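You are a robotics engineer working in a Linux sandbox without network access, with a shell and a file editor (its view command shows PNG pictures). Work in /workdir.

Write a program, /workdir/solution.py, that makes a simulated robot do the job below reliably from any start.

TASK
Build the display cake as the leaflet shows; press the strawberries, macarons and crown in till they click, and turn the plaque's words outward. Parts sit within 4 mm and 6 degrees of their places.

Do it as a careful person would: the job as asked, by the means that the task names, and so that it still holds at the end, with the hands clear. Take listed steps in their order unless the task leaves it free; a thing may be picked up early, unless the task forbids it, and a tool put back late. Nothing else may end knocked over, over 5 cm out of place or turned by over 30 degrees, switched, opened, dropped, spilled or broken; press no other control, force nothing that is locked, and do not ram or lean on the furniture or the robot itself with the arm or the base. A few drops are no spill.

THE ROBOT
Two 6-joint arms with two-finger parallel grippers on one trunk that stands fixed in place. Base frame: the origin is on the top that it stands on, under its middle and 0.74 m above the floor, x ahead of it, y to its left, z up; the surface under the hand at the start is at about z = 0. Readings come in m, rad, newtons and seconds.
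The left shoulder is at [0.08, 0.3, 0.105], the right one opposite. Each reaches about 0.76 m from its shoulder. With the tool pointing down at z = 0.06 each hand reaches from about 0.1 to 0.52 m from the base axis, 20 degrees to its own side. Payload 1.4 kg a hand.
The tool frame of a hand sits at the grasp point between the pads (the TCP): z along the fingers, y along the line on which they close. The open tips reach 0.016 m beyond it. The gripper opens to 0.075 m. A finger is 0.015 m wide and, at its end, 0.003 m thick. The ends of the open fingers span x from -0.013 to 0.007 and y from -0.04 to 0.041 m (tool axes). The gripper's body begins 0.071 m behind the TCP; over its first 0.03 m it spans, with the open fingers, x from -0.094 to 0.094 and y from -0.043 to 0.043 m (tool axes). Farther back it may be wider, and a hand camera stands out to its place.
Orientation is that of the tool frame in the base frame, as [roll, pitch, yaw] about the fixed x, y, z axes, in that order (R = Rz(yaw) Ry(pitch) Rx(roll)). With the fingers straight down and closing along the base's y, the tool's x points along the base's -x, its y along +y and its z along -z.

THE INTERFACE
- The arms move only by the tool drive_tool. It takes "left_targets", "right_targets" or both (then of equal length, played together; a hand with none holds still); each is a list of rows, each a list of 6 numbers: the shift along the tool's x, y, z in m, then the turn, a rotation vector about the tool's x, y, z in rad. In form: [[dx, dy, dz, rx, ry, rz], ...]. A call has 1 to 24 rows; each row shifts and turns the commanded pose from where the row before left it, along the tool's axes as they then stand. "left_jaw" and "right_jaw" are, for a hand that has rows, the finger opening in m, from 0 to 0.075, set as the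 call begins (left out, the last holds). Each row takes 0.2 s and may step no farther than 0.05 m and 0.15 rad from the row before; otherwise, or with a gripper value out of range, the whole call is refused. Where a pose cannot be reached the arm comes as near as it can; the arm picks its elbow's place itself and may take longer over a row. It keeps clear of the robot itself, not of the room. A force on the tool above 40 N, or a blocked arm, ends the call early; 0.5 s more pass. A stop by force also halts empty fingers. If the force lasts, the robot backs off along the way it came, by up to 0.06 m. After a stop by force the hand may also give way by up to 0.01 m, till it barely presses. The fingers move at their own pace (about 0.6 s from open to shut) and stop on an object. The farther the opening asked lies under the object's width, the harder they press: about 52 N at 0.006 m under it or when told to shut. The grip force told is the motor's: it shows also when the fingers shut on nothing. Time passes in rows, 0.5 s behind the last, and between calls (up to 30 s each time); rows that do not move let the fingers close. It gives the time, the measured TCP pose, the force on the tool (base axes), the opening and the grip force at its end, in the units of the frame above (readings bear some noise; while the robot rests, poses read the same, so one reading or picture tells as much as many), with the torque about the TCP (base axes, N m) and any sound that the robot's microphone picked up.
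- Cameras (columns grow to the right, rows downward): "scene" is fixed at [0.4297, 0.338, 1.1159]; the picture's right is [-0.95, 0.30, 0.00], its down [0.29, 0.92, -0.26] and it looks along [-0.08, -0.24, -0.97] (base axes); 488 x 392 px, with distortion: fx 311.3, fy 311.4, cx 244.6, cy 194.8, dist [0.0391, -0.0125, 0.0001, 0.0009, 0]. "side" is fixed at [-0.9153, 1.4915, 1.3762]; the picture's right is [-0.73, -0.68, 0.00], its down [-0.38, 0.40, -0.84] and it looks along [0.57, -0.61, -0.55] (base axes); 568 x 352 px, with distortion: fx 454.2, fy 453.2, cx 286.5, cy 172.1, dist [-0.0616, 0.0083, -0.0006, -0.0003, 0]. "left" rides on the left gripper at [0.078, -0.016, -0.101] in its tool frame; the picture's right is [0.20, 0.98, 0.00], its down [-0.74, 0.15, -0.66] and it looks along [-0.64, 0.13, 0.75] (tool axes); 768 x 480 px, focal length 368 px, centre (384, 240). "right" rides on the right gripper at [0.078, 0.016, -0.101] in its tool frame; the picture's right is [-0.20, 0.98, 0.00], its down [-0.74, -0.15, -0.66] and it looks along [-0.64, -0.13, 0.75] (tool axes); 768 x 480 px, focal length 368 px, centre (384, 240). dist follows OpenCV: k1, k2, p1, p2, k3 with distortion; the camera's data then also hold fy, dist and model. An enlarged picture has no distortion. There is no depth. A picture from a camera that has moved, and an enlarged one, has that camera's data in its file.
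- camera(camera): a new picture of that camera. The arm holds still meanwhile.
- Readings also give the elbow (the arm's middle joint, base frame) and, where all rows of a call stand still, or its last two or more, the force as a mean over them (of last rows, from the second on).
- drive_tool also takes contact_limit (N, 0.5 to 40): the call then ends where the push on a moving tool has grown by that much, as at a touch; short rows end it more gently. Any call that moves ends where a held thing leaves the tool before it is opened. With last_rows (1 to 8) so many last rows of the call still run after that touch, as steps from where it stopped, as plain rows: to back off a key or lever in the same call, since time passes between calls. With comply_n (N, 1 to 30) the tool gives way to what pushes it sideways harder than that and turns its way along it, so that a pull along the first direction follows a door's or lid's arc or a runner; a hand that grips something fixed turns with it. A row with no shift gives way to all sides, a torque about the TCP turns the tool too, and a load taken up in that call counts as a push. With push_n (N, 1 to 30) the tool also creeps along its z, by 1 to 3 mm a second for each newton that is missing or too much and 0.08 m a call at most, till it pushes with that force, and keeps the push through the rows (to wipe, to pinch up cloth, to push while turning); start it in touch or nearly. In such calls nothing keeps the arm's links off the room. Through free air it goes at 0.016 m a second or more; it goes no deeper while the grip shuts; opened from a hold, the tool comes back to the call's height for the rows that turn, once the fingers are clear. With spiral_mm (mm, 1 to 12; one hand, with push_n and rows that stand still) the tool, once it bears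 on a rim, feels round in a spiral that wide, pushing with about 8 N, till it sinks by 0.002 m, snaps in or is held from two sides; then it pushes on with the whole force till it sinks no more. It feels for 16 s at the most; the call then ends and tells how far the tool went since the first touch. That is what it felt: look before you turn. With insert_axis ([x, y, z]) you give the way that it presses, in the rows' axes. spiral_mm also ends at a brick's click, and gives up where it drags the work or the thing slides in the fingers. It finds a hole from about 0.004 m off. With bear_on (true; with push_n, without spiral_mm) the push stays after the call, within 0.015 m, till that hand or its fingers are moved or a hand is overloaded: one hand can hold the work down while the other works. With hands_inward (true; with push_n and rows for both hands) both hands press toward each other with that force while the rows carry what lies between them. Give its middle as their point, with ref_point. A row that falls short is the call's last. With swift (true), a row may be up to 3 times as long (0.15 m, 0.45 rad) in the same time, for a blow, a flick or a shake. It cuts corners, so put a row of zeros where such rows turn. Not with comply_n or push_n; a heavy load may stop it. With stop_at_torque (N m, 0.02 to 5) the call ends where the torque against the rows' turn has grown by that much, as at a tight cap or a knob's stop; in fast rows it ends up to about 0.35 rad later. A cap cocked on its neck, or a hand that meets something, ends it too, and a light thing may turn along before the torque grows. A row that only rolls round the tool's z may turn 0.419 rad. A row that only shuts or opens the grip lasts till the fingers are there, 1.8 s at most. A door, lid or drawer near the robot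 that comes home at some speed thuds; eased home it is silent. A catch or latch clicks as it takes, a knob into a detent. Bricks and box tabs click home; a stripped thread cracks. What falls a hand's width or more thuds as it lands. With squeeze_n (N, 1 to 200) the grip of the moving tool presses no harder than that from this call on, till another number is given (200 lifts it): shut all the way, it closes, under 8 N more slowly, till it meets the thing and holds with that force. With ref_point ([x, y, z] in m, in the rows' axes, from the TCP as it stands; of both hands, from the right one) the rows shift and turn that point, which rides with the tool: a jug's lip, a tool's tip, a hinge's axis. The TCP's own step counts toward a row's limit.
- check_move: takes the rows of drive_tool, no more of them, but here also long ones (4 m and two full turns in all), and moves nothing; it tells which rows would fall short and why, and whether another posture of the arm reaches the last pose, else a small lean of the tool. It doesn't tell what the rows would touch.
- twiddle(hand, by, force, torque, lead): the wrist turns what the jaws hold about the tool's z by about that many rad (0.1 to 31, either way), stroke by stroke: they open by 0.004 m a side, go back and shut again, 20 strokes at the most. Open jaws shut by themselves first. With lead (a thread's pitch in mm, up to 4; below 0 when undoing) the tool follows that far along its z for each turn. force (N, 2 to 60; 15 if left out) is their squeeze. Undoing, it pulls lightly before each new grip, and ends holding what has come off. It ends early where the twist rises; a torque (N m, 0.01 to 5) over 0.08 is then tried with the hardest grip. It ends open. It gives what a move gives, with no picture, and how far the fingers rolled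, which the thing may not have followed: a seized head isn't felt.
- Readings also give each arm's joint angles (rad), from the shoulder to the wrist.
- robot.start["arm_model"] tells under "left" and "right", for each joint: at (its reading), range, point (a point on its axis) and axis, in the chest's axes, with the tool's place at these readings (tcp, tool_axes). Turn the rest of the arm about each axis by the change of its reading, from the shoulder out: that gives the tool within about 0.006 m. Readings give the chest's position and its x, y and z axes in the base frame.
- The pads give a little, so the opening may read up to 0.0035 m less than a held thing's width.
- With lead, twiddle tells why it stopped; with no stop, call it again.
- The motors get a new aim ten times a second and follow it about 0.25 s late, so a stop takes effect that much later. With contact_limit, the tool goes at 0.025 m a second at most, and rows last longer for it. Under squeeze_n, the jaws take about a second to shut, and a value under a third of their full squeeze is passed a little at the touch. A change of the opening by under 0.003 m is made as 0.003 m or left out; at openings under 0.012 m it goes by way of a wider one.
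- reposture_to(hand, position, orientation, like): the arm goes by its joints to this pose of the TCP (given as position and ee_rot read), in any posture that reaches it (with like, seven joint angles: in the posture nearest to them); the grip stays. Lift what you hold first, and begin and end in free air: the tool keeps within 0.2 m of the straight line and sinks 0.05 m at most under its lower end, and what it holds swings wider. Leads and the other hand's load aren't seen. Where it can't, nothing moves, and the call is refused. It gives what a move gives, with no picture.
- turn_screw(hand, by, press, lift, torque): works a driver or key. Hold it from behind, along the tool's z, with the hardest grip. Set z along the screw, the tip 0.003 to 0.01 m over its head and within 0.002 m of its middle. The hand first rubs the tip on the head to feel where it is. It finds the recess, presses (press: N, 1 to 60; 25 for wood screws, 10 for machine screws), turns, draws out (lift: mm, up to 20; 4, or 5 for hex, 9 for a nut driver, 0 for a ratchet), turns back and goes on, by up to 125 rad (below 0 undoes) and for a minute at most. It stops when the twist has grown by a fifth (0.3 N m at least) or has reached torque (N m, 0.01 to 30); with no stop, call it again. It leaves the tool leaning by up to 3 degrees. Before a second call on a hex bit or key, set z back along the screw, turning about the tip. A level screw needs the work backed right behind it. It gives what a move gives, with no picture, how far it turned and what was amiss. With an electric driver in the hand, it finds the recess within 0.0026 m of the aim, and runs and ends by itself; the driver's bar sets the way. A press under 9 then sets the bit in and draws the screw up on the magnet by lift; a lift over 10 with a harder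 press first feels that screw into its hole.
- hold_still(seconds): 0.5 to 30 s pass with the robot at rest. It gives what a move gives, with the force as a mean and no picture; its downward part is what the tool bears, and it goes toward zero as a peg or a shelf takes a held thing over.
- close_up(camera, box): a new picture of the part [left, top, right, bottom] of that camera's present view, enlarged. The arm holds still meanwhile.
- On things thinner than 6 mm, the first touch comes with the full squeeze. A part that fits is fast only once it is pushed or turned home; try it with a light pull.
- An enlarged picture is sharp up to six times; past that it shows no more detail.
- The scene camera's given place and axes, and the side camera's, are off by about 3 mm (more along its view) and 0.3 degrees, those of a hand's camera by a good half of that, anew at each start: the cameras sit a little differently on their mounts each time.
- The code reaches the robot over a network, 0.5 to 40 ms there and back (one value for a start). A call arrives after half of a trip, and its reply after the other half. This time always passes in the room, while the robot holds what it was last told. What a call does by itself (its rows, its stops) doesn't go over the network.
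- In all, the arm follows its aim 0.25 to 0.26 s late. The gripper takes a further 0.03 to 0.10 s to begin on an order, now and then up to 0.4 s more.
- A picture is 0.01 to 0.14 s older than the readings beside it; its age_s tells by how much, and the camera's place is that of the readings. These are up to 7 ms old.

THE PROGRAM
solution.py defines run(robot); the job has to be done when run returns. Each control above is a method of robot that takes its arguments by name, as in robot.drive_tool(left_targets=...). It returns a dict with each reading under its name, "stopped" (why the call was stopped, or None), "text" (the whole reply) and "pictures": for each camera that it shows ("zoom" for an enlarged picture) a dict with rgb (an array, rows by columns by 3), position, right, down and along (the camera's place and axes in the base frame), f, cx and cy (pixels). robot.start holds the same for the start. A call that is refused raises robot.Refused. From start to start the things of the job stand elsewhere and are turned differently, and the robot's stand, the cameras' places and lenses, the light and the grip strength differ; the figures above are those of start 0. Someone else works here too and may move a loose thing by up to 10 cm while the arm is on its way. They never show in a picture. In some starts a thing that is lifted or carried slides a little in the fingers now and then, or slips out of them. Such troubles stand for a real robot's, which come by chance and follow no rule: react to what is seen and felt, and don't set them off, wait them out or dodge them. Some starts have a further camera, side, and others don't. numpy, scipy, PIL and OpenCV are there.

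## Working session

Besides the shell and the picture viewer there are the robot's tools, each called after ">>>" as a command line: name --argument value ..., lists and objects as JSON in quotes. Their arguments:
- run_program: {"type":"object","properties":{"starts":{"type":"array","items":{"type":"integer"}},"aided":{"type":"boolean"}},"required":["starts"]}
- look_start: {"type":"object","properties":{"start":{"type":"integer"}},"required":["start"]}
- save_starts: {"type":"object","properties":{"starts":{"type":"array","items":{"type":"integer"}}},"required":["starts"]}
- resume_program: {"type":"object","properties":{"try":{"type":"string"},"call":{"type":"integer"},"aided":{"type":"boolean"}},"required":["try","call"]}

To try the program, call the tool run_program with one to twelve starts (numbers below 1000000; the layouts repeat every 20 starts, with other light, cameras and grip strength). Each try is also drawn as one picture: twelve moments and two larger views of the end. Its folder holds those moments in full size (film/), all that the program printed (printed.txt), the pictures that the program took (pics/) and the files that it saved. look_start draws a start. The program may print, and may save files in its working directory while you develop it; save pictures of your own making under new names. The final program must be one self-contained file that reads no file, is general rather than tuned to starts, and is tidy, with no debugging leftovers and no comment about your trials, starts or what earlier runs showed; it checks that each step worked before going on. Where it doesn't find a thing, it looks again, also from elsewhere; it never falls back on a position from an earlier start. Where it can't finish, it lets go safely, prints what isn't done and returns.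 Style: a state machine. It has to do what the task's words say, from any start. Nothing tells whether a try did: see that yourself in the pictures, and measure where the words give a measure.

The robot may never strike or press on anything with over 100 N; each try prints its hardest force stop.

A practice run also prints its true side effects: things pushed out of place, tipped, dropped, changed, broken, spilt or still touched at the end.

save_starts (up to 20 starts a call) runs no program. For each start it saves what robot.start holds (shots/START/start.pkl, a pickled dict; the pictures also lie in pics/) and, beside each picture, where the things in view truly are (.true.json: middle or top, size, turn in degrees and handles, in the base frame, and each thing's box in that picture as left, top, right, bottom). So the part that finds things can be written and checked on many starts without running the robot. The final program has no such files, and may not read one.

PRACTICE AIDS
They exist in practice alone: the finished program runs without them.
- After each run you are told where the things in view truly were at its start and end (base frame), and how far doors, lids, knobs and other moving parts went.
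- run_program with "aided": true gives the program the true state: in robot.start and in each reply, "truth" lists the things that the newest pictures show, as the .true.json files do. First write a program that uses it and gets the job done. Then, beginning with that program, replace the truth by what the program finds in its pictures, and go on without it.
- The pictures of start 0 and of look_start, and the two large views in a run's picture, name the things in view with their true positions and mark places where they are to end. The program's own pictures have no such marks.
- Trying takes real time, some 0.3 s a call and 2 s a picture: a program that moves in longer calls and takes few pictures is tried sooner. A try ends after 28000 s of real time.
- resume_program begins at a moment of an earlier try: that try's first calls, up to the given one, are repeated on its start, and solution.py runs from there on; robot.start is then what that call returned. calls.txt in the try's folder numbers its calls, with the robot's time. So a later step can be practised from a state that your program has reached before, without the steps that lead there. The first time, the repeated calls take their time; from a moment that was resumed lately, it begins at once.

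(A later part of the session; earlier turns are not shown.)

```bash
cd /workdir && cat src/c_vision.py
```

```text
# ---------------------------------------------------------------- pictures

# Typical looks: colour, weight, then the mean and the spread of
# (log red/green, log blue/green, log brightness), all relative to white icing.
LOOKS = [
    (WHITE, 1.0, (0.0, 0.01, 0.0), (0.03, 0.035, 0.22)),
    (WHITE, 0.4, (0.04, -0.05, -0.4), (0.05, 0.07, 0.3)),
    (RED, 1.0, (1.05, -0.05, -0.85), (0.33, 0.11, 0.32)),
    (RED, 0.5, (1.15, -0.3, -1.25), (0.3, 0.17, 0.3)),
    (RED, 0.5, (1.2, 0.0, -1.9), (0.4, 0.15, 0.4)),
    (GREEN, 1.0, (-0.14, -0.52, -0.45), (0.055, 0.11, 0.32)),
    (GREEN, 0.6, (-0.08, -0.6, -1.3), (0.05, 0.14, 0.35)),
    (BLUE, 1.0, (-0.22, 0.25, -0.38), (0.09, 0.08, 0.27)),
    (PINK, 1.0, (0.52, 0.22, -0.45), (0.14, 0.07, 0.3)),
    (BROWN, 1.0, (0.29, -0.17, -1.25), (0.08, 0.08, 0.25)),
    (GOLD, 1.0, (0.19, -0.76, -0.6), (0.055, 0.11, 0.35)),
    (GOLD, 0.7, (0.26, -0.92, -0.95), (0.08, 0.22, 0.45)),
    (GOLD, 0.4, (0.45, -1.3, -1.15), (0.1, 0.3, 0.4)),
    (SPONGE, 0.7, (0.18, -0.5, -0.35), (0.045, 0.055, 0.25)),
    (PLYWOOD, 1.5, (0.12, -0.22, -0.28), (0.03, 0.045, 0.25)),
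    (TABLE, 1.5, (0.2, -0.29, -0.35), (0.035, 0.05, 0.25)),
    (DARK, 1.0, (0.02, 0.02, -1.15), (0.055, 0.07, 0.35)),
    (DARK, 0.5, (0.12, -0.15, -1.9), (0.12, 0.2, 0.4)),
    (UNKNOWN, 1.0, (0.0, 0.0, -0.8), (0.6, 0.6, 0.9)),
]


def colour_features(rgb, white):
    c = rgb / np.float32(white)
    c = np.log(np.where(rgb > 248, c.max(-1, keepdims=True), c) + np.float32(0.05))  # a clipped channel is the brightest
    return np.stack([c[..., 0] - c[..., 1], c[..., 2] - c[..., 1], c.mean(-1)], -1)


def colour_odds(rgb, white):
    """For each pixel, how probable each colour is."""
    features = colour_features(rgb, white)
    odds = np.full(features.shape[:-1] + (len(COLOURS),), 1e-12, np.float32)
    for colour, weight, mean, spread in LOOKS:
        z = (features - np.float32(mean)) / np.float32(spread)
        odds[..., colour] += weight / np.prod(spread) * np.exp(-0.5 * np.einsum("...k,...k", z, z))
    return odds / odds.sum(-1, keepdims=True)


def guess_white(rgb):
    pixels = np.reshape(rgb, (-1, 3))[::5].astype(float)
    return 0.95 * np.median(pixels[pixels.min(1) >= np.percentile(pixels.min(1), 96)], 0)


def icing_white(view, cake):
    """The colour of the cake's icing in a view, allowing for clipped pixels; None if too little of it shows."""
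    points = apply(cake, np.vstack([ring(r, 40, z=CAKE_TOP) for r in (8, 15, 53, 57, 95)]) / 1000)
    pixels = view.project(points[~view.hidden(points, [(CAKE, cake)])])
    if len(pixels) < 25:
        return None
    rgb = sample(view.rgb, pixels[None])[0] + 1
    rgb = rgb[rgb[:, 2] >= np.percentile(rgb[:, 2], 15)]
    unclipped = rgb[rgb.max(1) <= max(245, np.percentile(rgb.max(1), 10))]
    return np.median(unclipped / unclipped[:, 2:], 0) * np.median(rgb[:, 2])


def camera_pose(picture):
    axes = np.c_[picture["right"], picture["down"], picture["along"]]
    u, _, vt = np.linalg.svd(axes)
    return frame(u @ vt, picture["position"])


def sample(image, pixels):
    """Bilinear values of an image at an (n, m, 2) array of pixels."""
    pixels = np.asarray(pixels, np.float32)
    return cv2.remap(image, pixels[..., 0], pixels[..., 1], cv2.INTER_LINEAR, borderMode=cv2.BORDER_REPLICATE)


class View:
    """A picture and the pose of its camera.

    screens are the bodies of the camera's own hand; covered marks the pixels that other arms may hide.
    """

    def __init__(self, picture, pose, white, screens=(), covered=None):
        self.rgb = np.asarray(picture["rgb"], np.float32)
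        self.f, self.centre = picture["f"], np.array([picture["cx"], picture["cy"]]) - 0.5
        self.size = np.array(self.rgb.shape[1::-1])
        self.pose, self.white = pose, white
        self.covered = np.zeros(self.rgb.shape[:2], np.uint8) if covered is None else covered
        self._screens = [(shape, inverse(pose) @ T) for shape, T in screens]
        self._odds = None

    @property
    def screens(self):
        return [(shape, self.pose @ T) for shape, T in self._screens]

    @property
    def eye(self):
        return self.pose[:3, 3]

    @property
    def odds(self):
        if self._odds is None:
            self._odds = colour_odds(cv2.GaussianBlur(self.rgb, (0, 0), 0.6), self.white)
        return self._odds

    def depth(self, points):
        return (points - self.eye) @ self.pose[:3, 2]

    def cover(self, centres, radii):
        """Mark the pixels that spheres hide."""
        for pixel, depth, radius in zip(self.project(centres), self.depth(centres), radii):
            if depth > radius:
                cv2.circle(self.covered, tuple(int(k) for k in np.clip(pixel, -1e5, 1e5)), int(self.f * radius / depth), 1, -1)

    def window(self, point, radius, count):
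        """The picture within a radius (m) round a point, resampled to count pixels across."""
        scale = count * self.depth(point) / (2 * radius * self.f)
        corner = self.project(point) - count / 2 / scale
        warp = np.c_[scale * np.eye(2), -scale * corner]
        rgb = cv2.GaussianBlur(self.rgb, (0, 0), 0.3 / scale) if scale < 0.7 else self.rgb
        cx, cy = (self.centre - corner) * scale + 0.5
        picture = dict(rgb=cv2.warpAffine(rgb, warp, (count, count), borderMode=cv2.BORDER_REPLICATE), f=self.f * scale, cx=cx, cy=cy)
        covered = cv2.warpAffine(self.covered, warp, (count, count), flags=cv2.INTER_NEAREST, borderValue=1)
        return View(picture, self.pose, self.white, self.screens, covered)

    def project(self, points):
        local = (points - self.eye) @ self.pose[:3, :3]
        return local[..., :2] / np.maximum(local[..., 2:], 1e-3) * self.f + self.centre

    def rays(self, pixels):
        xy = (np.asarray(pixels, float) - self.centre) / self.f
        return unit(np.concatenate([xy, np.ones_like(xy[..., :1])], -1)) @ self.pose[:3, :3].T

    def on_level(self, pixels, z):
        rays = self.rays(pixels)
        return self.eye + rays * (z - self.eye[2]) / np.minimum(rays[..., 2:], -1e-3)

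    def shows(self, pixels, margin=0):
        inside = np.all((pixels >= margin) & (pixels <= self.size - 1 - margin), -1)
        u, v = (np.clip(pixels[..., k], 0, self.size[k] - 1).astype(int) for k in (0, 1))
        return inside & (self.covered[v, u] == 0)

    def paint(self, bodies):
        """The colour that each pixel would have if it showed the bodies, which are listed from back to front."""
        image = np.full(self.rgb.shape[:2], UNKNOWN, np.uint8)
        for shape, T in bodies:
            local = inverse(self.pose) @ T
            eye = apply(inverse(T), self.eye)
            order = np.abs(shape.piece_centres[:, 2] - eye[2]) + 0.01 * np.linalg.norm(shape.piece_centres - eye, axis=1)
            for index in np.argsort(-order):
                points = apply(local, shape.pieces[index][0])
                front, back = points[points[:, 2] > 0.02], points[points[:, 2] <= 0.02]
                if len(front) and len(back):
                    share = (front[:, None, 2:] - 0.02) / (front[:, None, 2:] - back[:, 2:])
                    front = np.vstack([front, (front[:, None] + share * (back - front[:, None])).reshape(-1, 3)])
                if len(front):
                    pixels = np.clip(front[:, :2] / front[:, 2:] * self.f + self.centre, -3e4, 3e4)
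                    hull = cv2.convexHull(np.rint(pixels * 16).astype(np.int32))
                    cv2.fillConvexPoly(image, hull, int(shape.colours[index]), cv2.LINE_8, 4)
        return image

    def first_hits(self, rays, bodies):
        """For each ray the body, piece and colour that it meets first (-1, -1, UNKNOWN for none), and how far."""
        nearest = np.full(len(rays), np.inf)
        body, piece, colour = np.full(len(rays), -1), np.full(len(rays), -1), np.full(len(rays), UNKNOWN)
        for index, (shape, T) in enumerate(bodies):
            offset = apply(T, shape.centre) - self.eye
            near = np.nonzero((rays @ offset) ** 2 > offset @ offset - shape.radius ** 2)[0]
            if not len(near):
                continue
            t, which = shape.cast(apply(inverse(T), self.eye), rays[near] @ T[:3, :3])
            won = t < nearest[near]
            hit = near[won]
            nearest[hit], body[hit], piece[hit], colour[hit] = t[won], index, which[won], shape.colours[which[won]]
        return body, piece, colour, nearest

    def hidden(self, points, bodies=()):
        """Whether points lie outside the picture, or behind the robot or the bodies."""
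        return ~self.shows(self.project(points)) | screened(self.eye, points, list(bodies) + self.screens)


def screened(eye, points, bodies):
    """Whether bodies stand between an eye and each of some points."""
    rays, distance = unit(points - eye), np.linalg.norm(points - eye, axis=1)
    return np.any([shape.cast(apply(inverse(T), eye), rays @ T[:3, :3])[0] < distance - 0.001 for shape, T in bodies], 0)


def outline(view, shape, pose, others=(), creases=False, most=500):
    """Visible edges of a shape: points in its frame, normals in the picture, and the colours inside and outside.

    With creases, edges that have the same colour on both sides are included.
    """
    to_eye = apply(inverse(pose), view.eye) - shape.edge_at
    facing = np.array([np.sum(normal * unit(to_eye), 1) for normal in (shape.edge_n1, shape.edge_n2)])
    edge = np.nonzero((facing[0] * facing[1] < 0) | (creases & shape.edge_sharp & (facing.min(0) > 0.15)))[0]
    edge = edge[view.shows(view.project(apply(pose, shape.edge_at[edge])), 4)]
    across = np.cross(shape.edge_step[edge], to_eye[edge])
    length = view.f * np.linalg.norm(across, axis=1) / np.sum(to_eye[edge] ** 2, 1)
    pitch = max(length.sum() / most, 2.0)
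    chosen = np.diff(np.floor(np.cumsum(length) / pitch), prepend=0) > 0
    edge, across = edge[chosen], unit(across[chosen])
    across *= np.where(np.sum(across * (shape.edge_n1[edge] + shape.edge_n2[edge]), 1) < 0, -1, 1)[:, None]
    across, rays = across @ pose[:3, :3].T, unit(-to_eye[edge]) @ pose[:3, :3].T
    probes = unit(np.vstack([rays + across * k / view.f for k in (-0.7, 1.5, -3.0, 4.0)]))
    bodies = [(shape, pose)] + list(others) + view.screens
    body, piece, colour, depth = (a.reshape(4, -1) for a in view.first_hits(probes, bodies))
    nearer = np.linalg.norm(to_eye[edge], axis=1) - depth
    keep = (body[0] == 0) & (piece[0] == shape.edge_piece[edge]) & ~((body[1:] > 0) & (nearer[1:] > 0.003)).any(0)
    folded = (facing.min(0)[edge] > 0) & (body[1] == 0) & (piece[1] == piece[0])
    keep &= (colour[0] != colour[1]) | (creases & (folded | (nearer[1] < -0.004)))
    normals = unit((across @ view.pose[:3, :3])[:, :2])
    return shape.edge_at[edge][keep], normals[keep], colour[0][keep], colour[1][keep]


def step_sizes(values, at, span):
    """Along axis 1: the mean of span values before each index in at, less the mean of span values after it."""
    total = np.concatenate([np.zeros_like(values[:, :1]), np.cumsum(values, 1)], 1)
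    return (total[:, at] - total[:, at - span] - total[:, at + span + 1] + total[:, at + 1]) / span


def find_edges(view, pixels, normals, inside, outside, reach):
    """Along each normal, the offset of the best edge, and its strength: up to 1 with the right colours, else 0.5."""
    if not len(pixels):
        return np.zeros(0), np.zeros(0)
    step = max(0.5, reach / 16)
    half, span = int(round(reach / step)), max(int(round(2.5 / step)), 2)
    along = np.arange(-half - span, half + span + 1) * step
    line = pixels[:, None] + along[:, None] * normals[:, None]
    tangent = normals[:, None, ::-1] * [1, -1]
    rgb = sum(sample(view.rgb, line + k * tangent) for k in (-1, 0, 1)) / 3
    odds = colour_odds(rgb, view.white)
    rows, at = np.arange(len(pixels)), np.arange(span, span + 2 * half + 1)
    inner, outer = odds[rows, :, inside], odds[rows, :, outside] * (outside != UNKNOWN)[:, None]
    drop = np.clip(step_sizes(inner - 0.5 * outer, at, span), -0.5, 1) * (inside != outside)[:, None]
    jump = np.linalg.norm(step_sizes(rgb, at, span), axis=-1)
    score = 0.6 * drop * np.minimum(jump / 15, 1) + 0.5 * jump ** 2 / (jump ** 2 + 18 ** 2) * (jump + 60) / (jump + 90)
    best = np.argmax(score * (1 - 0.35 * (along[at] / reach) ** 2), 1)
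    window = at[best][:, None] + np.arange(-span, span + 1)
    colours = rgb[rows[:, None], window]
    slope = np.maximum(np.einsum("nkc,nc->nk", np.diff(colours, axis=1), colours[:, -1] - colours[:, 0]), 0) ** 2 + 1e-9
    return np.sum(slope * (along[window][:, 1:] - step / 2), 1) / slope.sum(1), np.clip(score[rows, best], 0, 1)


class Fit:
    """A pose found in pictures, with its information matrix and the share of the outline that was seen there."""

    def __init__(self, pose, information, share, count):
        self.pose, self.information, self.share, self.count = pose, information, share, count


def fit_pose(views, shape, pose, others=(), reaches=(8, 4, 2.5), prior=None, spread=(0.02,) * 3 + (0.3,) * 3,
             creases=False):
    """Move a pose till the shape's outline lies on the colour edges of the views.

    The pose is drawn to prior (or to where it began) within spread: six deviations, or a weight matrix.
    """
    prior = pose if prior is None else prior
    stiffness = np.diag(1 / np.square(spread)) if np.ndim(spread) == 1 else spread
    information, share, count = np.zeros((6, 6)), 0.0, 0
    for reach in reaches:
        matches = []
        for view in views:
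            points, normals, inside, outside = outline(view, shape, pose, others, creases and reach < 5)
            pixels = view.project(apply(pose, points))
            offset, strength = find_edges(view, pixels, normals, inside, outside, reach)
            matches.append((view, points, normals, pixels + offset[:, None] * normals, strength, np.where(inside == outside, 0.25, 1)))
        count = sum(len(match[1]) for match in matches)
        if count < 8:
            return Fit(pose, np.zeros((6, 6)), 0.0, count)
        for scale in np.geomspace(reach / 2, max(reach / 5, 0.6), 4):
            information, gradient, seen = np.zeros((6, 6)), np.zeros(6), 0.0
            for view, points, normals, found, strength, due in matches:
                world = apply(pose, points)
                pixels = view.project(world)
                error = np.sum((found - pixels) * normals, 1)
                depth = view.depth(world)
                pull = np.c_[normals * view.f, -np.sum(normals * (pixels - view.centre), 1)] / depth[:, None]
                pull = pull @ view.pose[:3, :3].T
                J = np.c_[pull, np.cross(world - pose[:3, 3], pull)]
                weight = np.where(strength > 0.08, strength, 0) / (1 + (error / scale) ** 2) ** 2 / (1 + scale ** 2)
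                information += J.T @ (J * weight[:, None])
                gradient += J.T @ (weight * error)
                seen += np.sum(due * np.minimum(strength / (0.1 + 0.2 * due), 1) * (np.abs(error) < 1.2))
            pose = nudged(pose, np.linalg.solve(information + stiffness, gradient + stiffness @ difference(prior, pose)))
            share = seen / sum(match[-1].sum() for match in matches)
    return Fit(pose, information, share, count)


def best_shift(view, shape, pose, others=(), reach=60, rolls=(0.0,)):
    """Swing a pose about the camera, by up to reach pixels, to where its colours agree best with the picture."""
    corners = view.project(apply(pose, shape.points))
    low, high = np.maximum(corners.min(0), -reach), np.minimum(corners.max(0), view.size + reach)
    if np.any(high - low < 4):
        return pose
    pitch = max(np.sqrt(np.prod(high - low) / 6000), 1.0)
    pixels = np.stack(np.meshgrid(*(np.arange(a, b, pitch) for a, b in zip(low, high))), -1).reshape(-1, 2)
    body, _, colour, _ = view.first_hits(view.rays(pixels), [(shape, pose)] + list(others))
    groups = [np.nonzero((body == 0) & (colour == c))[0] for c in set(shape.colours) - {DARK}]
    groups = [g[::max(len(g) // 100, 1)] for g in groups if len(g) > 5]
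    if not groups:
        return pose
    weight = np.concatenate([np.full(len(g), min(1, len(g) / 40) / len(g)) for g in groups])
    pixels, colour = pixels[np.concatenate(groups)], colour[np.concatenate(groups)]
    step = max(reach / 15, 1.0)
    odds = ndimage.uniform_filter(view.odds, (int(step) | 1, int(step) | 1, 1))
    shifts = np.stack(np.meshgrid(*[np.arange(-15, 16) * step] * 2), -1).reshape(-1, 2)
    middle, best = pixels.mean(0), (-np.inf, None, None)
    for roll in rolls:
        moved = np.rint(middle + (pixels - middle) @ rot(2, roll)[:2, :2].T + shifts[:, None]).astype(int)
        u, v = np.clip(moved[..., 0], 0, view.size[0] - 1), np.clip(moved[..., 1], 0, view.size[1] - 1)
        score = np.where(view.shows(moved), odds[v, u, colour] + 0.2 * odds[v, u, DARK], 0.2) @ weight
        if score.max() > best[0]:
            best = (score.max(), shifts[score.argmax()], roll)
    before, after = view.rays(middle), view.rays(middle + best[1])
    R = turn(after * best[2]) @ swing(before, after)
    return frame(R, view.eye - R @ view.eye) @ pose


def edge_grain(view, blur):
    """The direction across the edge at each pixel, as a complex number of twice that angle and of size up to 1."""
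    level = cv2.GaussianBlur(np.log(view.rgb + 25), (0, 0), blur)
    slope = blur * (cv2.Sobel(level, -1, 1, 0, scale=1 / 8) + 1j * cv2.Sobel(level, -1, 0, 1, scale=1 / 8))
    return np.sum(slope ** 2, -1) / (np.sum(np.abs(slope) ** 2, -1) + 0.0013) * (view.covered == 0)


class Evidence:
    """What a view says for (+1) or against (-1) a part at each pixel, given the known bodies."""

    def __init__(self, view, ground, bodies):
        self.view, self.bodies = view, bodies
        bodies = sorted(bodies, key=lambda body: -np.linalg.norm(apply(body[1], body[0].centre) - view.eye))
        self.expected, standing = view.paint(ground + bodies), view.paint(bodies)
        screened = cv2.dilate(np.uint8(view.paint(view.screens) != UNKNOWN), np.ones((3, 3))) > 0
        agrees = np.take_along_axis(view.odds, standing[..., None], -1)[..., 0] * (standing != UNKNOWN)
        self.least = np.where(screened, -0.1, -1 + 0.7 * np.maximum(agrees, view.odds[..., DARK])).astype(np.float32)
        self._maps = {}

    def of(self, colour):
        if colour not in self._maps:
            explained = cv2.dilate(np.uint8(self.expected == colour), np.ones((5, 5))) > 0
            marked = self.view.odds[..., WHITE] if colour in (BROWN, BLUE) else 0  # lettering and stripes
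            votes = np.clip(2 * self.view.odds[..., colour] + marked - 1, self.least, np.where(explained, 0.1, 1))
            self._maps[colour] = np.float32(votes * (self.view.covered == 0))
        return self._maps[colour]

    def grain(self):
        return ndimage.gaussian_filter(edge_grain(self.view, 0.8), 0.8)

    def colours(self, kind, pose, reach=0):
        """For each shift by up to reach pixels, the votes within a part less those just outside it; and its area."""
        image = self.view.paint([(kind.shape, pose)])
        inside = np.uint8(image != UNKNOWN)
        near, far = (cv2.dilate(inside, cv2.getStructuringElement(cv2.MORPH_ELLIPSE, (k, k))) for k in (3, 9))
        x, y, width, height = cv2.boundingRect(far)
        scores, area = np.zeros((2 * reach + 1,) * 2), max(int(inside.sum()), 1)
        terms = [(self.of(colour), image == colour, 1 if colour == kind.colour else 1.5) for colour in set(np.unique(image)) - {UNKNOWN, DARK}]
        terms += [(np.maximum(self.of(kind.colour), 0), far > near, -area / max(np.sum(far > near), 1))] * bool(width)
        for votes, mask, weight in terms:
            scores += weight * cv2.matchTemplate(np.pad(votes, reach)[y:y + height + 2 * reach, x:x + width + 2 * reach],
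                                                 np.float32(mask[y:y + height, x:x + width]), cv2.TM_CCORR)
        return scores, area

    def edges(self, kind, pose, reach):
        """How well the picture's edges run along a part's outline, for each shift by up to reach pixels."""
        points, normals, _, _ = outline(self.view, kind.shape, pose, self.bodies, True, 120)
        u, v = np.rint(self.view.project(apply(pose, points))).astype(int).T
        windows = np.lib.stride_tricks.sliding_window_view(np.pad(self.grain, reach), (2 * reach + 1,) * 2)
        return np.tensordot((normals @ [1, -1j]) ** 2, windows[v, u], 1).real / (len(points) + 20)


def resting_poses(kind, place, level, tilts):
    """Every way, in coarse steps, in which a part can rest at some tilts on a level, with its middle over a place."""
    poses = []
    for tilt in tilts:
        if kind.period:
            turns = np.arange(0, kind.period, 0.17)
        else:
            turns = np.linspace(0, 2 * np.pi, max(int(round(22 * np.sin(tilt))), 1), endpoint=False)
        for R in rot(2, turns) @ rot(1, tilt):
            lift = level - (kind.shape.points @ R[2]).min()
            poses.append(frame(R, np.r_[place[:2] - (R @ kind.shape.centre)[:2], lift]))
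    return poses


def turned(kind, a, b):
    """The angle between two poses of a part, leaving out turns about the axis of a round one."""
    return np.linalg.norm(difference(a, b)[3:]) if kind.period else angle_between(a[:3, 2], b[:3, 2])


class Sighting:
    """A part's pose as seen in a view, with the shares of its outline and of its area that the view bears out."""

    def __init__(self, pose=None, share=0.0, quality=0.0):
        self.pose, self.share, self.quality = pose, share, quality

    def __bool__(self):
        return bool(self.quality > (-0.1 if self.share < 0.85 else -0.4) and self.share + min(self.quality, 0.6) / 2 > 0.72)

    @property
    def distinct(self):
        """Whether it is good enough for a part that wasn't expected there."""
        return self.quality > (0.3 if self.share < 0.8 else 0.1) and self.share + min(self.quality, 0.6) > 0.85


def recognise(view, kind, poses, ground, bodies, spread, level=True, expected=None):
    """The best of several poses after fitting its outline; each may shift, level or across the view, within spread.

    The expected pose, where there is one, wins unless another is clearly better.
    """
    poses = [pose @ spin for pose in poses for spin in kind.spins]
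    middle, reach = np.mean([apply(pose, kind.shape.centre) for pose in poses], 0), 1.7 * max(spread[:3])
    radius = 1.25 * kind.shape.radius + reach
    if view.depth(middle) < radius / 2:
        return Sighting()
    pitch = min(kind.shape.radius / 32, 0.001)
    evidence, steps = Evidence(view.window(middle, radius, int(2 * radius / pitch)), ground, bodies), int(reach / pitch)
    shifts = np.stack(np.meshgrid(*[np.arange(-steps, steps + 1)] * 2), -1).reshape(-1, 2)
    colours = [evidence.colours(kind, pose, steps) for pose in poses]
    usual_area, coarse = np.mean([area for _, area in colours]), []
    for pose, (votes, _) in zip(poses, colours):
        centre = apply(pose, kind.shape.centre)
        pixels = evidence.view.project(centre) + shifts
        moves = (evidence.view.on_level(pixels, centre[2]) if level
                 else view.eye + evidence.view.rays(pixels) * np.linalg.norm(centre - view.eye)) - centre
        scores = (votes / usual_area + 1.5 * evidence.edges(kind, pose, steps)).ravel() - 0.03 * np.sum((moves / spread[:3]) ** 2, 1)
        coarse.append((scores.max(), shifted(pose, moves[scores.argmax()]), pose))
    coarse.sort(key=lambda entry: -entry[0])
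    detail = max(2 / pitch, 20 / kind.drums[:, 0].max())
    fine = view.window(middle, radius, int(2 * radius * min(view.f / view.depth(middle), detail)))
    pixel, starts = fine.f / evidence.view.f, []
    for score, pose, prior in coarse:
        if score >= coarse[0][0] - 0.4 and len(starts) < 4 and all(
                turned(kind, pose, other) > 0.25 or np.linalg.norm((pose - other)[:3, 3]) > 0.008 for other, _, _ in starts):
            starts.append((pose, prior, max(3 * pixel, 4)))
    if expected is not None:
        starts.append((expected, min(poses, key=lambda pose: turned(kind, pose, expected)), max(2 * pixel, 4)))
    ranked = []
    for pose, prior, first_reach in starts:
        reaches = [*np.geomspace(first_reach, 2.5, int(2 * np.log(first_reach)) + 1), 2.5]
        weights = np.diag(1 / np.array(spread))
        if not kind.period:
            weights[3:, 3:] -= 0.9 * weights[3:, 3:] @ np.outer(pose[:3, 2], pose[:3, 2])
        fit = fit_pose([fine], kind.shape, pose, bodies, reaches, prior, weights.T @ weights, pixel > 1.2)
        votes, area = evidence.colours(kind, fit.pose)
        rank = fit.share * (1 + 1.3 * votes.max() / usual_area) + 0.03 * (pose is expected)
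        ranked.append((rank, Sighting(fit.pose, fit.share, votes.max() / area)))
    return max(ranked, key=lambda entry: entry[0])[1]


def values_at(view, image, points, unseen, *channel):
    """The values of an image where a view shows some points."""
    pixels = view.project(points)
    u, v = (np.clip(np.rint(pixels[..., k]), 0, view.size[k] - 1).astype(int) for k in (0, 1))
    return np.where(view.shows(pixels), image[(v, u, *channel)], unseen)


def best_level_pose(poses, score):
    return poses[np.argmax(np.concatenate([score(batch) for batch in np.array_split(poses, len(poses) // 2000 + 1)]))]


def cake_score(view, near):
    """A function that tells how well the cake's colours agree with a view, for poses about one that is near."""
    corners = view.project(apply(near, CAKE.points))
    rays = view.rays(np.stack(np.meshgrid(*np.linspace(corners.min(0), corners.max(0), 45).T), -1).reshape(-1, 2))
    _, _, colour, depth = view.first_hits(rays, [(CAKE, near)])
    groups = [np.nonzero(colour == c)[0] for c in set(CAKE.colours)]
    groups = [g[::len(g) // 60 + 1] for g in groups if len(g) > 12]
    weight, chosen = np.concatenate([np.full(len(g), 1 / len(g)) for g in groups]), np.concatenate(groups)
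    points = apply(inverse(near), view.eye + rays[chosen] * depth[chosen, None])
    return lambda poses: values_at(view, view.odds, apply(poses, points), 0.35, colour[chosen]) @ weight


def station_score(view, near, blur):
    """A function that tells how well a view, blurred by so many metres, shows the station's edges and holes at poses."""
    scale = view.f / view.depth(near[:3, 3])
    view = View(dict(rgb=cv2.resize(view.rgb, None, fx=2, fy=2), f=2 * view.f, cx=2 * view.centre[0] + 1, cy=2 * view.centre[1] + 1),
                view.pose, view.white, covered=cv2.resize(view.covered, None, fx=2, fy=2))
    grain = ndimage.gaussian_filter(edge_grain(view, 1.6), 2 * scale * blur)
    level = np.log(view.rgb.mean(-1) + 10)
    darkness = np.minimum(ndimage.gaussian_filter(level, 0.012 * scale) - ndimage.gaussian_filter(level, 0.006 * scale), 0.3)
    edges = np.abs(STATION.edge_n1[:, 2] + STATION.edge_n2[:, 2] - 0.9) < 0.6
    points = STATION.edge_at[edges]
    along = unit(view.project(apply(near, points + 0.1 * STATION.edge_step[edges])) - view.project(apply(near, points)))
    holes = np.array([(*at, top) for at, _, top in BOSSES if at not in CANDLE_BOSSES]) / 1000
    return lambda poses: (-(values_at(view, grain, apply(poses, points), 0) @ (along @ [1, -1j]) ** 2).real
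                          + 0.02 / blur * values_at(view, darkness, apply(poses, holes), 0).sum(1))


def level_poses(x, y, yaw):
    x, y, yaw = (a.ravel() for a in np.meshgrid(x, y, yaw))
    return frame(rot(2, yaw), np.c_[x, y, 0 * x])
```

```bash
cd /workdir && cat src/e_arms.py
```

```text
# ---------------------------------------------------------------- the arms

FULL_OPENING, MOST_ROWS = 0.075, 24
MOST_LEAN = 0.45  # rad; a command farther beyond its joint counts as a blocked arm
COMPLIANCE = np.array([0, 0.8, 1.6, 5.0, 21.0, 15.0]) / 1000  # rad per N m, between a motor and its link
BACKLASH = np.array([2.4, 0.5, 0.2, 0.4, 0.5, 1.5]) / 1000
FRICTION = np.array([5.5, 7.5, 10.0, 7.5, 7.5, 7.0]) / 1000  # rad by which a moving joint trails its command
STIFFNESS = np.array([80.0, 80, 80, 10, 10, 10])  # N m per rad by which a command lies beyond its joint
LINK_MASSES = ((0, (0, 0, 0.13), 1.2, 1), (1, (0.12, 0, 0.05), 1.0, 2), (2, (0.04, 0, 0.03), 0.45, 3),
               (3, (-0.04, 0, -0.12), 0.9, 5))  # link, centre, kg, last joint that carries it
ERROR_SPREAD = np.array([30, 10, 10, 60, 45, 45] + [15, 12, 4] + [12, 12] + [2, 2, 2, 3, 3, 3]) / 1000


class Trouble(Exception):
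    """A step that didn't work."""


class Barred(Trouble):
    """A move that the arm's controller wouldn't make."""


def downward_torques(frames, point):
    """The torques of the joints that match one newton pressing down at a point."""
    upper, fore, wrist, tool = frames
    centre = apply(wrist, [WRIST_LINK, 0, 0])
    axes = np.stack([0 * centre, upper[..., :3, 1], fore[..., :3, 1], wrist[..., :3, 1], wrist[..., :3, 2], tool[..., :3, 2]], -2)
    pivots = np.stack([centre, upper[..., :3, 3], fore[..., :3, 3], wrist[..., :3, 3], centre, centre], -2)
    return np.sum(axes * np.cross(point[..., None, :] - pivots, -UP), -1)


def gravity_torques(hand, q):
    frames = link_frames(hand, q)
    return sum(9.81 * mass * downward_torques(frames, apply(frames[link], middle)) * (np.arange(6) <= last)
               for link, middle, mass, last in LINK_MASSES)


def leaning(hand, q, point):
    """How far the commands must lie beyond the joints for each newton that a point of the tool presses down with."""
    frames = link_frames(hand, q)
    return downward_torques(frames, (frames[3] @ np.r_[point, 1])[..., :3]) / STIFFNESS


def rows_between(poses):
    steps = inverse(poses[:-1]) @ poses[1:]
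    return np.c_[steps[:, :3, 3], rotvec(steps[:, :3, :3])].round(10)


class Arm:
    """One arm: its readings, the errors of those readings, and what it holds.

    errors: six joint offsets, a shift and a tilt of the base, and a shift and a turn of the camera on its mount.
    Joint vectors are those of the links (reading plus error) unless they are named read or command.
    aim is where the command would take the links in free air; while touching, moves begin from there.
    retreat is the pose to which the tool can go straight back while it is among things.
    setbacks are the joint vectors of plans that went wrong.
    """

    def __init__(self, hand, start):
        self.hand = hand
        self.forget_errors()
        self.read_mount = inverse(read_tool(start, hand)) @ camera_pose(start["pictures"][hand])
        self.read = self.command = read_joints(start, hand)
        self.lead, self.heading = np.zeros(6), np.zeros(6)
        self.width, self.force, self.setbacks = FULL_OPENING, np.zeros(3), []
        self.white, self.part, self.hold, self.touching, self.retreat = None, None, None, False, None
        self.update(start)
        self.aim = self.q

    def forget_errors(self):
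        self.errors, self.base, self.sightings, self.calibrated = np.zeros(17), np.eye(4), [], False

    def update(self, reply):
        read = joints_for(self.hand, read_tool(reply, self.hand))
        coarse = read_joints(reply, self.hand)
        self.read = read if np.all(np.abs(read - coarse) < 0.02) else coarse
        self.width, self.force = reply[self.hand + "_grip_width"], np.array(reply[self.hand + "_force"])

    def bent(self, read, heading):
        return read + COMPLIANCE * gravity_torques(self.hand, read) - BACKLASH * heading

    @property
    def q(self):
        return self.bent(self.read, self.heading) + self.errors[:6]

    @property
    def origin(self):
        return self.aim if self.touching else self.q

    @property
    def tool(self):
        return self.tool_at(self.q)

    @property
    def mount(self):
        return nudged(self.read_mount, self.errors[11:])

    @property
    def camera(self):
        return self.tool @ self.mount

    def tool_at(self, q):
        return self.base @ forward(self.hand, q)

    def joints(self, tool):
        return joints_for(self.hand, inverse(self.base) @ tool)

    def room(self, q):
        """How far (rad) joint vectors are from the limits, and from bringing the wrist over the base's axis."""
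        wrist = apply(link_frames(self.hand, np.nan_to_num(q))[2], [WRIST_LINK, 0, 0]) - arm_base(self.hand)
        radius = wrist[..., 0] * np.cos(q[..., 0]) + wrist[..., 1] * np.sin(q[..., 0])
        return np.fmin(joint_room(q - self.errors[:6]), 4 * (radius - 0.04))

    def spheres(self, q, opening, load=None):
        centres, radii = arm_spheres(self.hand, q, opening, load)
        return apply(self.base, centres), radii

    def load(self):
        return None if self.part is None else part_spheres(self.part.kind, self.hold)

    def sight(self, view, fit, pose):
        """Note that a thing whose pose is known was fitted in a view of this hand's camera."""
        spread = 4 * np.linalg.inv(fit.information + np.eye(6)) + np.diag([0.0005] * 3 + [0.002] * 3) ** 2
        weights = np.linalg.cholesky(np.linalg.inv(spread)).T
        self.sightings.append((self.bent(self.read, self.heading), inverse(view.pose) @ fit.pose, pose, weights))

    def calibrate(self):
        """Fit the errors to the sightings. Returns how far off each of them stays, in deviations."""
        bent = np.array([sighting[0] for sighting in self.sightings])

        def residuals(errors):
            self.errors, self.base = errors, frame(turn([errors[9], errors[10], 0]), errors[6:9])
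            cameras = self.tool_at(bent + errors[:6]) @ self.mount
            misses = [weights @ difference(camera @ seen, pose) for camera, (_, seen, pose, weights) in zip(cameras, self.sightings)]
            return np.concatenate(misses + [errors / ERROR_SPREAD])

        best = least_squares(residuals, self.errors, loss="soft_l1", f_scale=2.0, x_scale=ERROR_SPREAD).x
        return np.sqrt(np.mean(residuals(best)[:-len(best)].reshape(-1, 6) ** 2, 1))

    def wariness(self, q):
        """How much speaks against joint vectors for being like those that went wrong."""
        return sum(5 * np.exp(-np.sum((np.nan_to_num(q) - setback) ** 2, -1) / 0.2) for setback in self.setbacks)

    def targets(self, commands):
        return {self.hand + "_targets": rows_between(forward(self.hand, commands)).tolist()}

    def halt(self, commands=None):
        """A move has ended early: the command now stands at the joints, or else on the way that it was sent along."""
        self.command, self.lead, self.aim = self.read, np.zeros(6), self.q
        if commands is not None:
            way = np.linspace(commands[:-1], commands[1:], 40, axis=1).reshape(-1, 6)
            leads = np.repeat(np.sign(np.diff(commands, axis=0)), 40, 0) * FRICTION
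            misses = np.linalg.norm(way - leads - self.read, axis=1)
            if misses.min() < 0.04:
                self.command, self.lead = way[misses.argmin()], leads[misses.argmin()]

    def commands(self, path):
        """The commanded joints that take the links along a path from where they are, against friction and sag.

        Returns them, beginning with the present one, and the joints' headings and leads at each step of the path.
        """
        q = last = self.origin
        headings, leads = [self.heading], [self.lead]
        for goal in path:
            moves = np.abs(goal - last) > 0.0012
            headings.append(np.where(moves, np.sign(goal - last), headings[-1]))
            leads.append(np.where(moves, headings[-1] * FRICTION, leads[-1]))
            last = np.where(moves, goal, last)
        path = np.vstack([q, path])
        wanted = 2 * path - self.bent(path, np.array(headings)) + leads
        return self.command + wanted - wanted[0], headings[1:], leads[1:]


def part_spheres(kind, pose):
    """Spheres (x, y, z, radius) that fill a part, carried by a pose."""
    if kind is PLAQUE:
        spheres = [(0, y, z, 0.0035) for y in np.linspace(-0.025, 0.025, 6) for z in (0.003, 0.02, 0.037)]
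    else:
        spheres = []
        for radius, low, high in kind.drums:
            r = min(radius, (high - low) / 2)
            for z in np.linspace(low + r, high - r, int(np.ceil((high - low) / (1.6 * r)))):
                count = int(np.clip(3 * (radius - r) / r, 6, 16))
                spheres += [(*p, r) for p in (ring(radius - r, count, z=z) if radius > r + 0.001 else [(0, 0, z)])]
    spheres = np.array(spheres)
    return np.c_[apply(pose, spheres[:, :3]), spheres[:, 3]]


class Body:
    """The robot: moves both arms and takes pictures."""

    def __init__(self, robot):
        self.robot = robot
        self.arms = {hand: Arm(hand, robot.start) for hand in HANDS}
        self.reply, self.clicks = robot.start, 0

    def other(self, arm):
        return self.arms[OTHER[arm.hand]]

    def note(self, reply):
        self.reply = self.listen(reply)
        for arm in self.arms.values():
            arm.update(reply)
        return reply

    def listen(self, reply):
        sounds = reply["text"].partition("heard:")[2].partition("\n")[0]
        self.clicks += "snap" in sounds or "click" in sounds
        return reply

    def drive(self, arm, commands, jaw=None):
        """Send an arm's command through joint vectors that begin with the present one. Returns why it ended early, or None."""
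        arguments = arm.targets(commands)
        if jaw is not None:
            arguments[arm.hand + "_jaw"] = float(np.clip(jaw, 0, FULL_OPENING))
        reply = self.note(self.robot.drive_tool(**arguments))
        arm.command = commands[-1]
        if reply["stopped"]:
            arm.halt()
            return reply["stopped"]
        if "out of reach" in reply["text"]:
            arm.halt(commands)
            return "the arm can't go there"
        return None

    def follow(self, arm, path, jaw=None):
        """Move an arm along a path of joint vectors, one row for each."""
        commands, headings, leads = arm.commands(path)
        for first in range(0, len(path), MOST_ROWS):
            last = min(first + MOST_ROWS, len(path)) - 1
            chunk = commands[first:last + 2]
            if "short by" in self.listen(self.robot.check_move(**arm.targets(chunk)))["text"]:
                raise Barred(f"the {arm.hand} arm may not go there")
            stopped = self.drive(arm, chunk, None if first else jaw)
            if stopped:
                raise Trouble(f"the {arm.hand} arm was stopped: {stopped}")
            arm.heading, arm.lead, arm.aim = headings[last], leads[last], path[last]

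    def bear_down(self, arm, point, forces):
        """Press straight down at a point of the tool with growing forces, till something clicks, then ease off.

        Returns the tool's pose at the most force.
        """
        rest, lean, clicks, deepest = arm.command, leaning(arm.hand, arm.q, point), self.clicks, arm.tool
        most = min(MOST_LEAN / np.abs(lean).max(), *np.where(lean > 0, JOINT_HIGH - rest, rest - JOINT_LOW) / (np.abs(lean) + 1e-9))
        for force in sorted({min(force, most) for force in forces}) + [0.0]:
            if self.clicks > clicks and force:
                continue
            goal = rest + force * lean
            stopped = self.drive(arm, np.linspace(arm.command, goal, int(np.abs(goal - arm.command).max() / 0.04) + 3))
            deepest = arm.tool if force else deepest
            if stopped:
                break
        return deepest

    def rows(self, arm, corners, step):
        """Joint vectors along straight joint moves through the corners, eased at each, at most step (m) apart."""
        rows, start = [], arm.origin
        for corner in corners:
            fine = rows_between(arm.tool_at(np.linspace(start, corner, 21)))
            length = 20 * max(np.linalg.norm(fine[:, :3], axis=1).max(), np.linalg.norm(fine[:, 3:], axis=1).max() / 3)
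            strides = np.ones(1)
            while length * strides.max() / strides.sum() > step:
                ramp = np.arange(1, len(strides) + 2)
                strides = np.minimum(np.minimum(ramp, 0.8 * ramp[::-1]), 2.4)
            rows += list(start + np.outer(np.cumsum(strides) / strides.sum(), corner - start))
            start = corner
        return np.array(rows)

    def travel(self, arm, corners, jaw=None):
        """Move an arm through free air along a list of corners."""
        self.follow(arm, self.rows(arm, corners, 0.038), jaw)

    def straight_path(self, arm, goal, step):
        """Joint vectors that take a tool straight to a pose, gently at the end, and which of them it can reach."""
        start = arm.tool_at(arm.origin)
        change = difference(goal, start)
        count = int(max(np.linalg.norm(change[:3]), np.linalg.norm(change[3:]) / 6) / step) + 1
        shares = np.r_[np.arange(1, count) / count, 1 - 0.25 / count, 1] if count > 1 else [1.0]
        path = arm.joints(np.array([nudged(start, change * share) for share in shares]))
        return path, np.logical_and.accumulate(arm.room(path) > -0.03)

    def line(self, arm, goal, step=0.012, jaw=None):
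        path, reachable = self.straight_path(arm, goal, step)
        if not reachable.all():
            raise Barred("a straight move is out of reach")
        self.follow(arm, path, jaw)

    def settle(self, arm, goal, tolerance=0.0008, tries=3):
        """Nudge a tool until it is at a pose, or as near as it may come."""
        with contextlib.suppress(Barred):
            for _ in range(tries):
                if np.linalg.norm(arm.tool[:3, 3] - goal[:3, 3]) > tolerance:
                    self.line(arm, goal, 0.006)

    def touch(self, arm):
        """From here on the tool may bear on something, so moves count from its aim, not from where it is."""
        arm.touching, arm.aim = True, arm.q

    def withdraw(self, arm):
        """Draw a tool straight back towards its retreat, if it has one."""
        retreat, arm.retreat = arm.retreat, None
        try:
            if retreat is not None:
                path, reachable = self.straight_path(arm, retreat, 0.012)
                if reachable.any():
                    self.follow(arm, path[reachable])
        finally:
            arm.touching = False

    def grip(self, arm, opening):
        """Set the jaws while the arm holds still."""
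        self.drive(arm, np.array([arm.command] * 2), opening)

    def picture(self, camera, pose=None, points=None):
        """A new picture; with the camera's pose and some points, an enlarged one that shows these points."""
        if points is None:
            return self.listen(self.robot.camera(camera=camera))["pictures"][camera]
        whole = self.robot.start["pictures"][camera]
        size = np.array(whole["rgb"].shape[1::-1])
        local = apply(inverse(pose), points)
        pixels = local[:, :2] / np.maximum(local[:, 2:], 0.02) * whole["f"] + [whole["cx"], whole["cy"]]
        low, high = np.clip(pixels.min(0), 0, size), np.clip(pixels.max(0), 0, size)
        half = size / 2 * np.clip(((high - low) / size).max(), 1 / 6, 0.98)
        middle = np.clip((low + high) / 2, half, size - half)
        box = [int(k) for k in np.r_[middle - half, middle + half]]
        return self.listen(self.robot.close_up(camera=camera, box=box))["pictures"]["zoom"]

    def hand_view(self, arm, points=None):
        picture = self.picture(arm.hand, arm.camera, points)
        pose = arm.camera @ inverse(arm.read_mount) @ inverse(forward(arm.hand, arm.read)) @ camera_pose(picture)
        return View(picture, pose, arm.white, hand_bodies(arm.tool, arm.width))
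```

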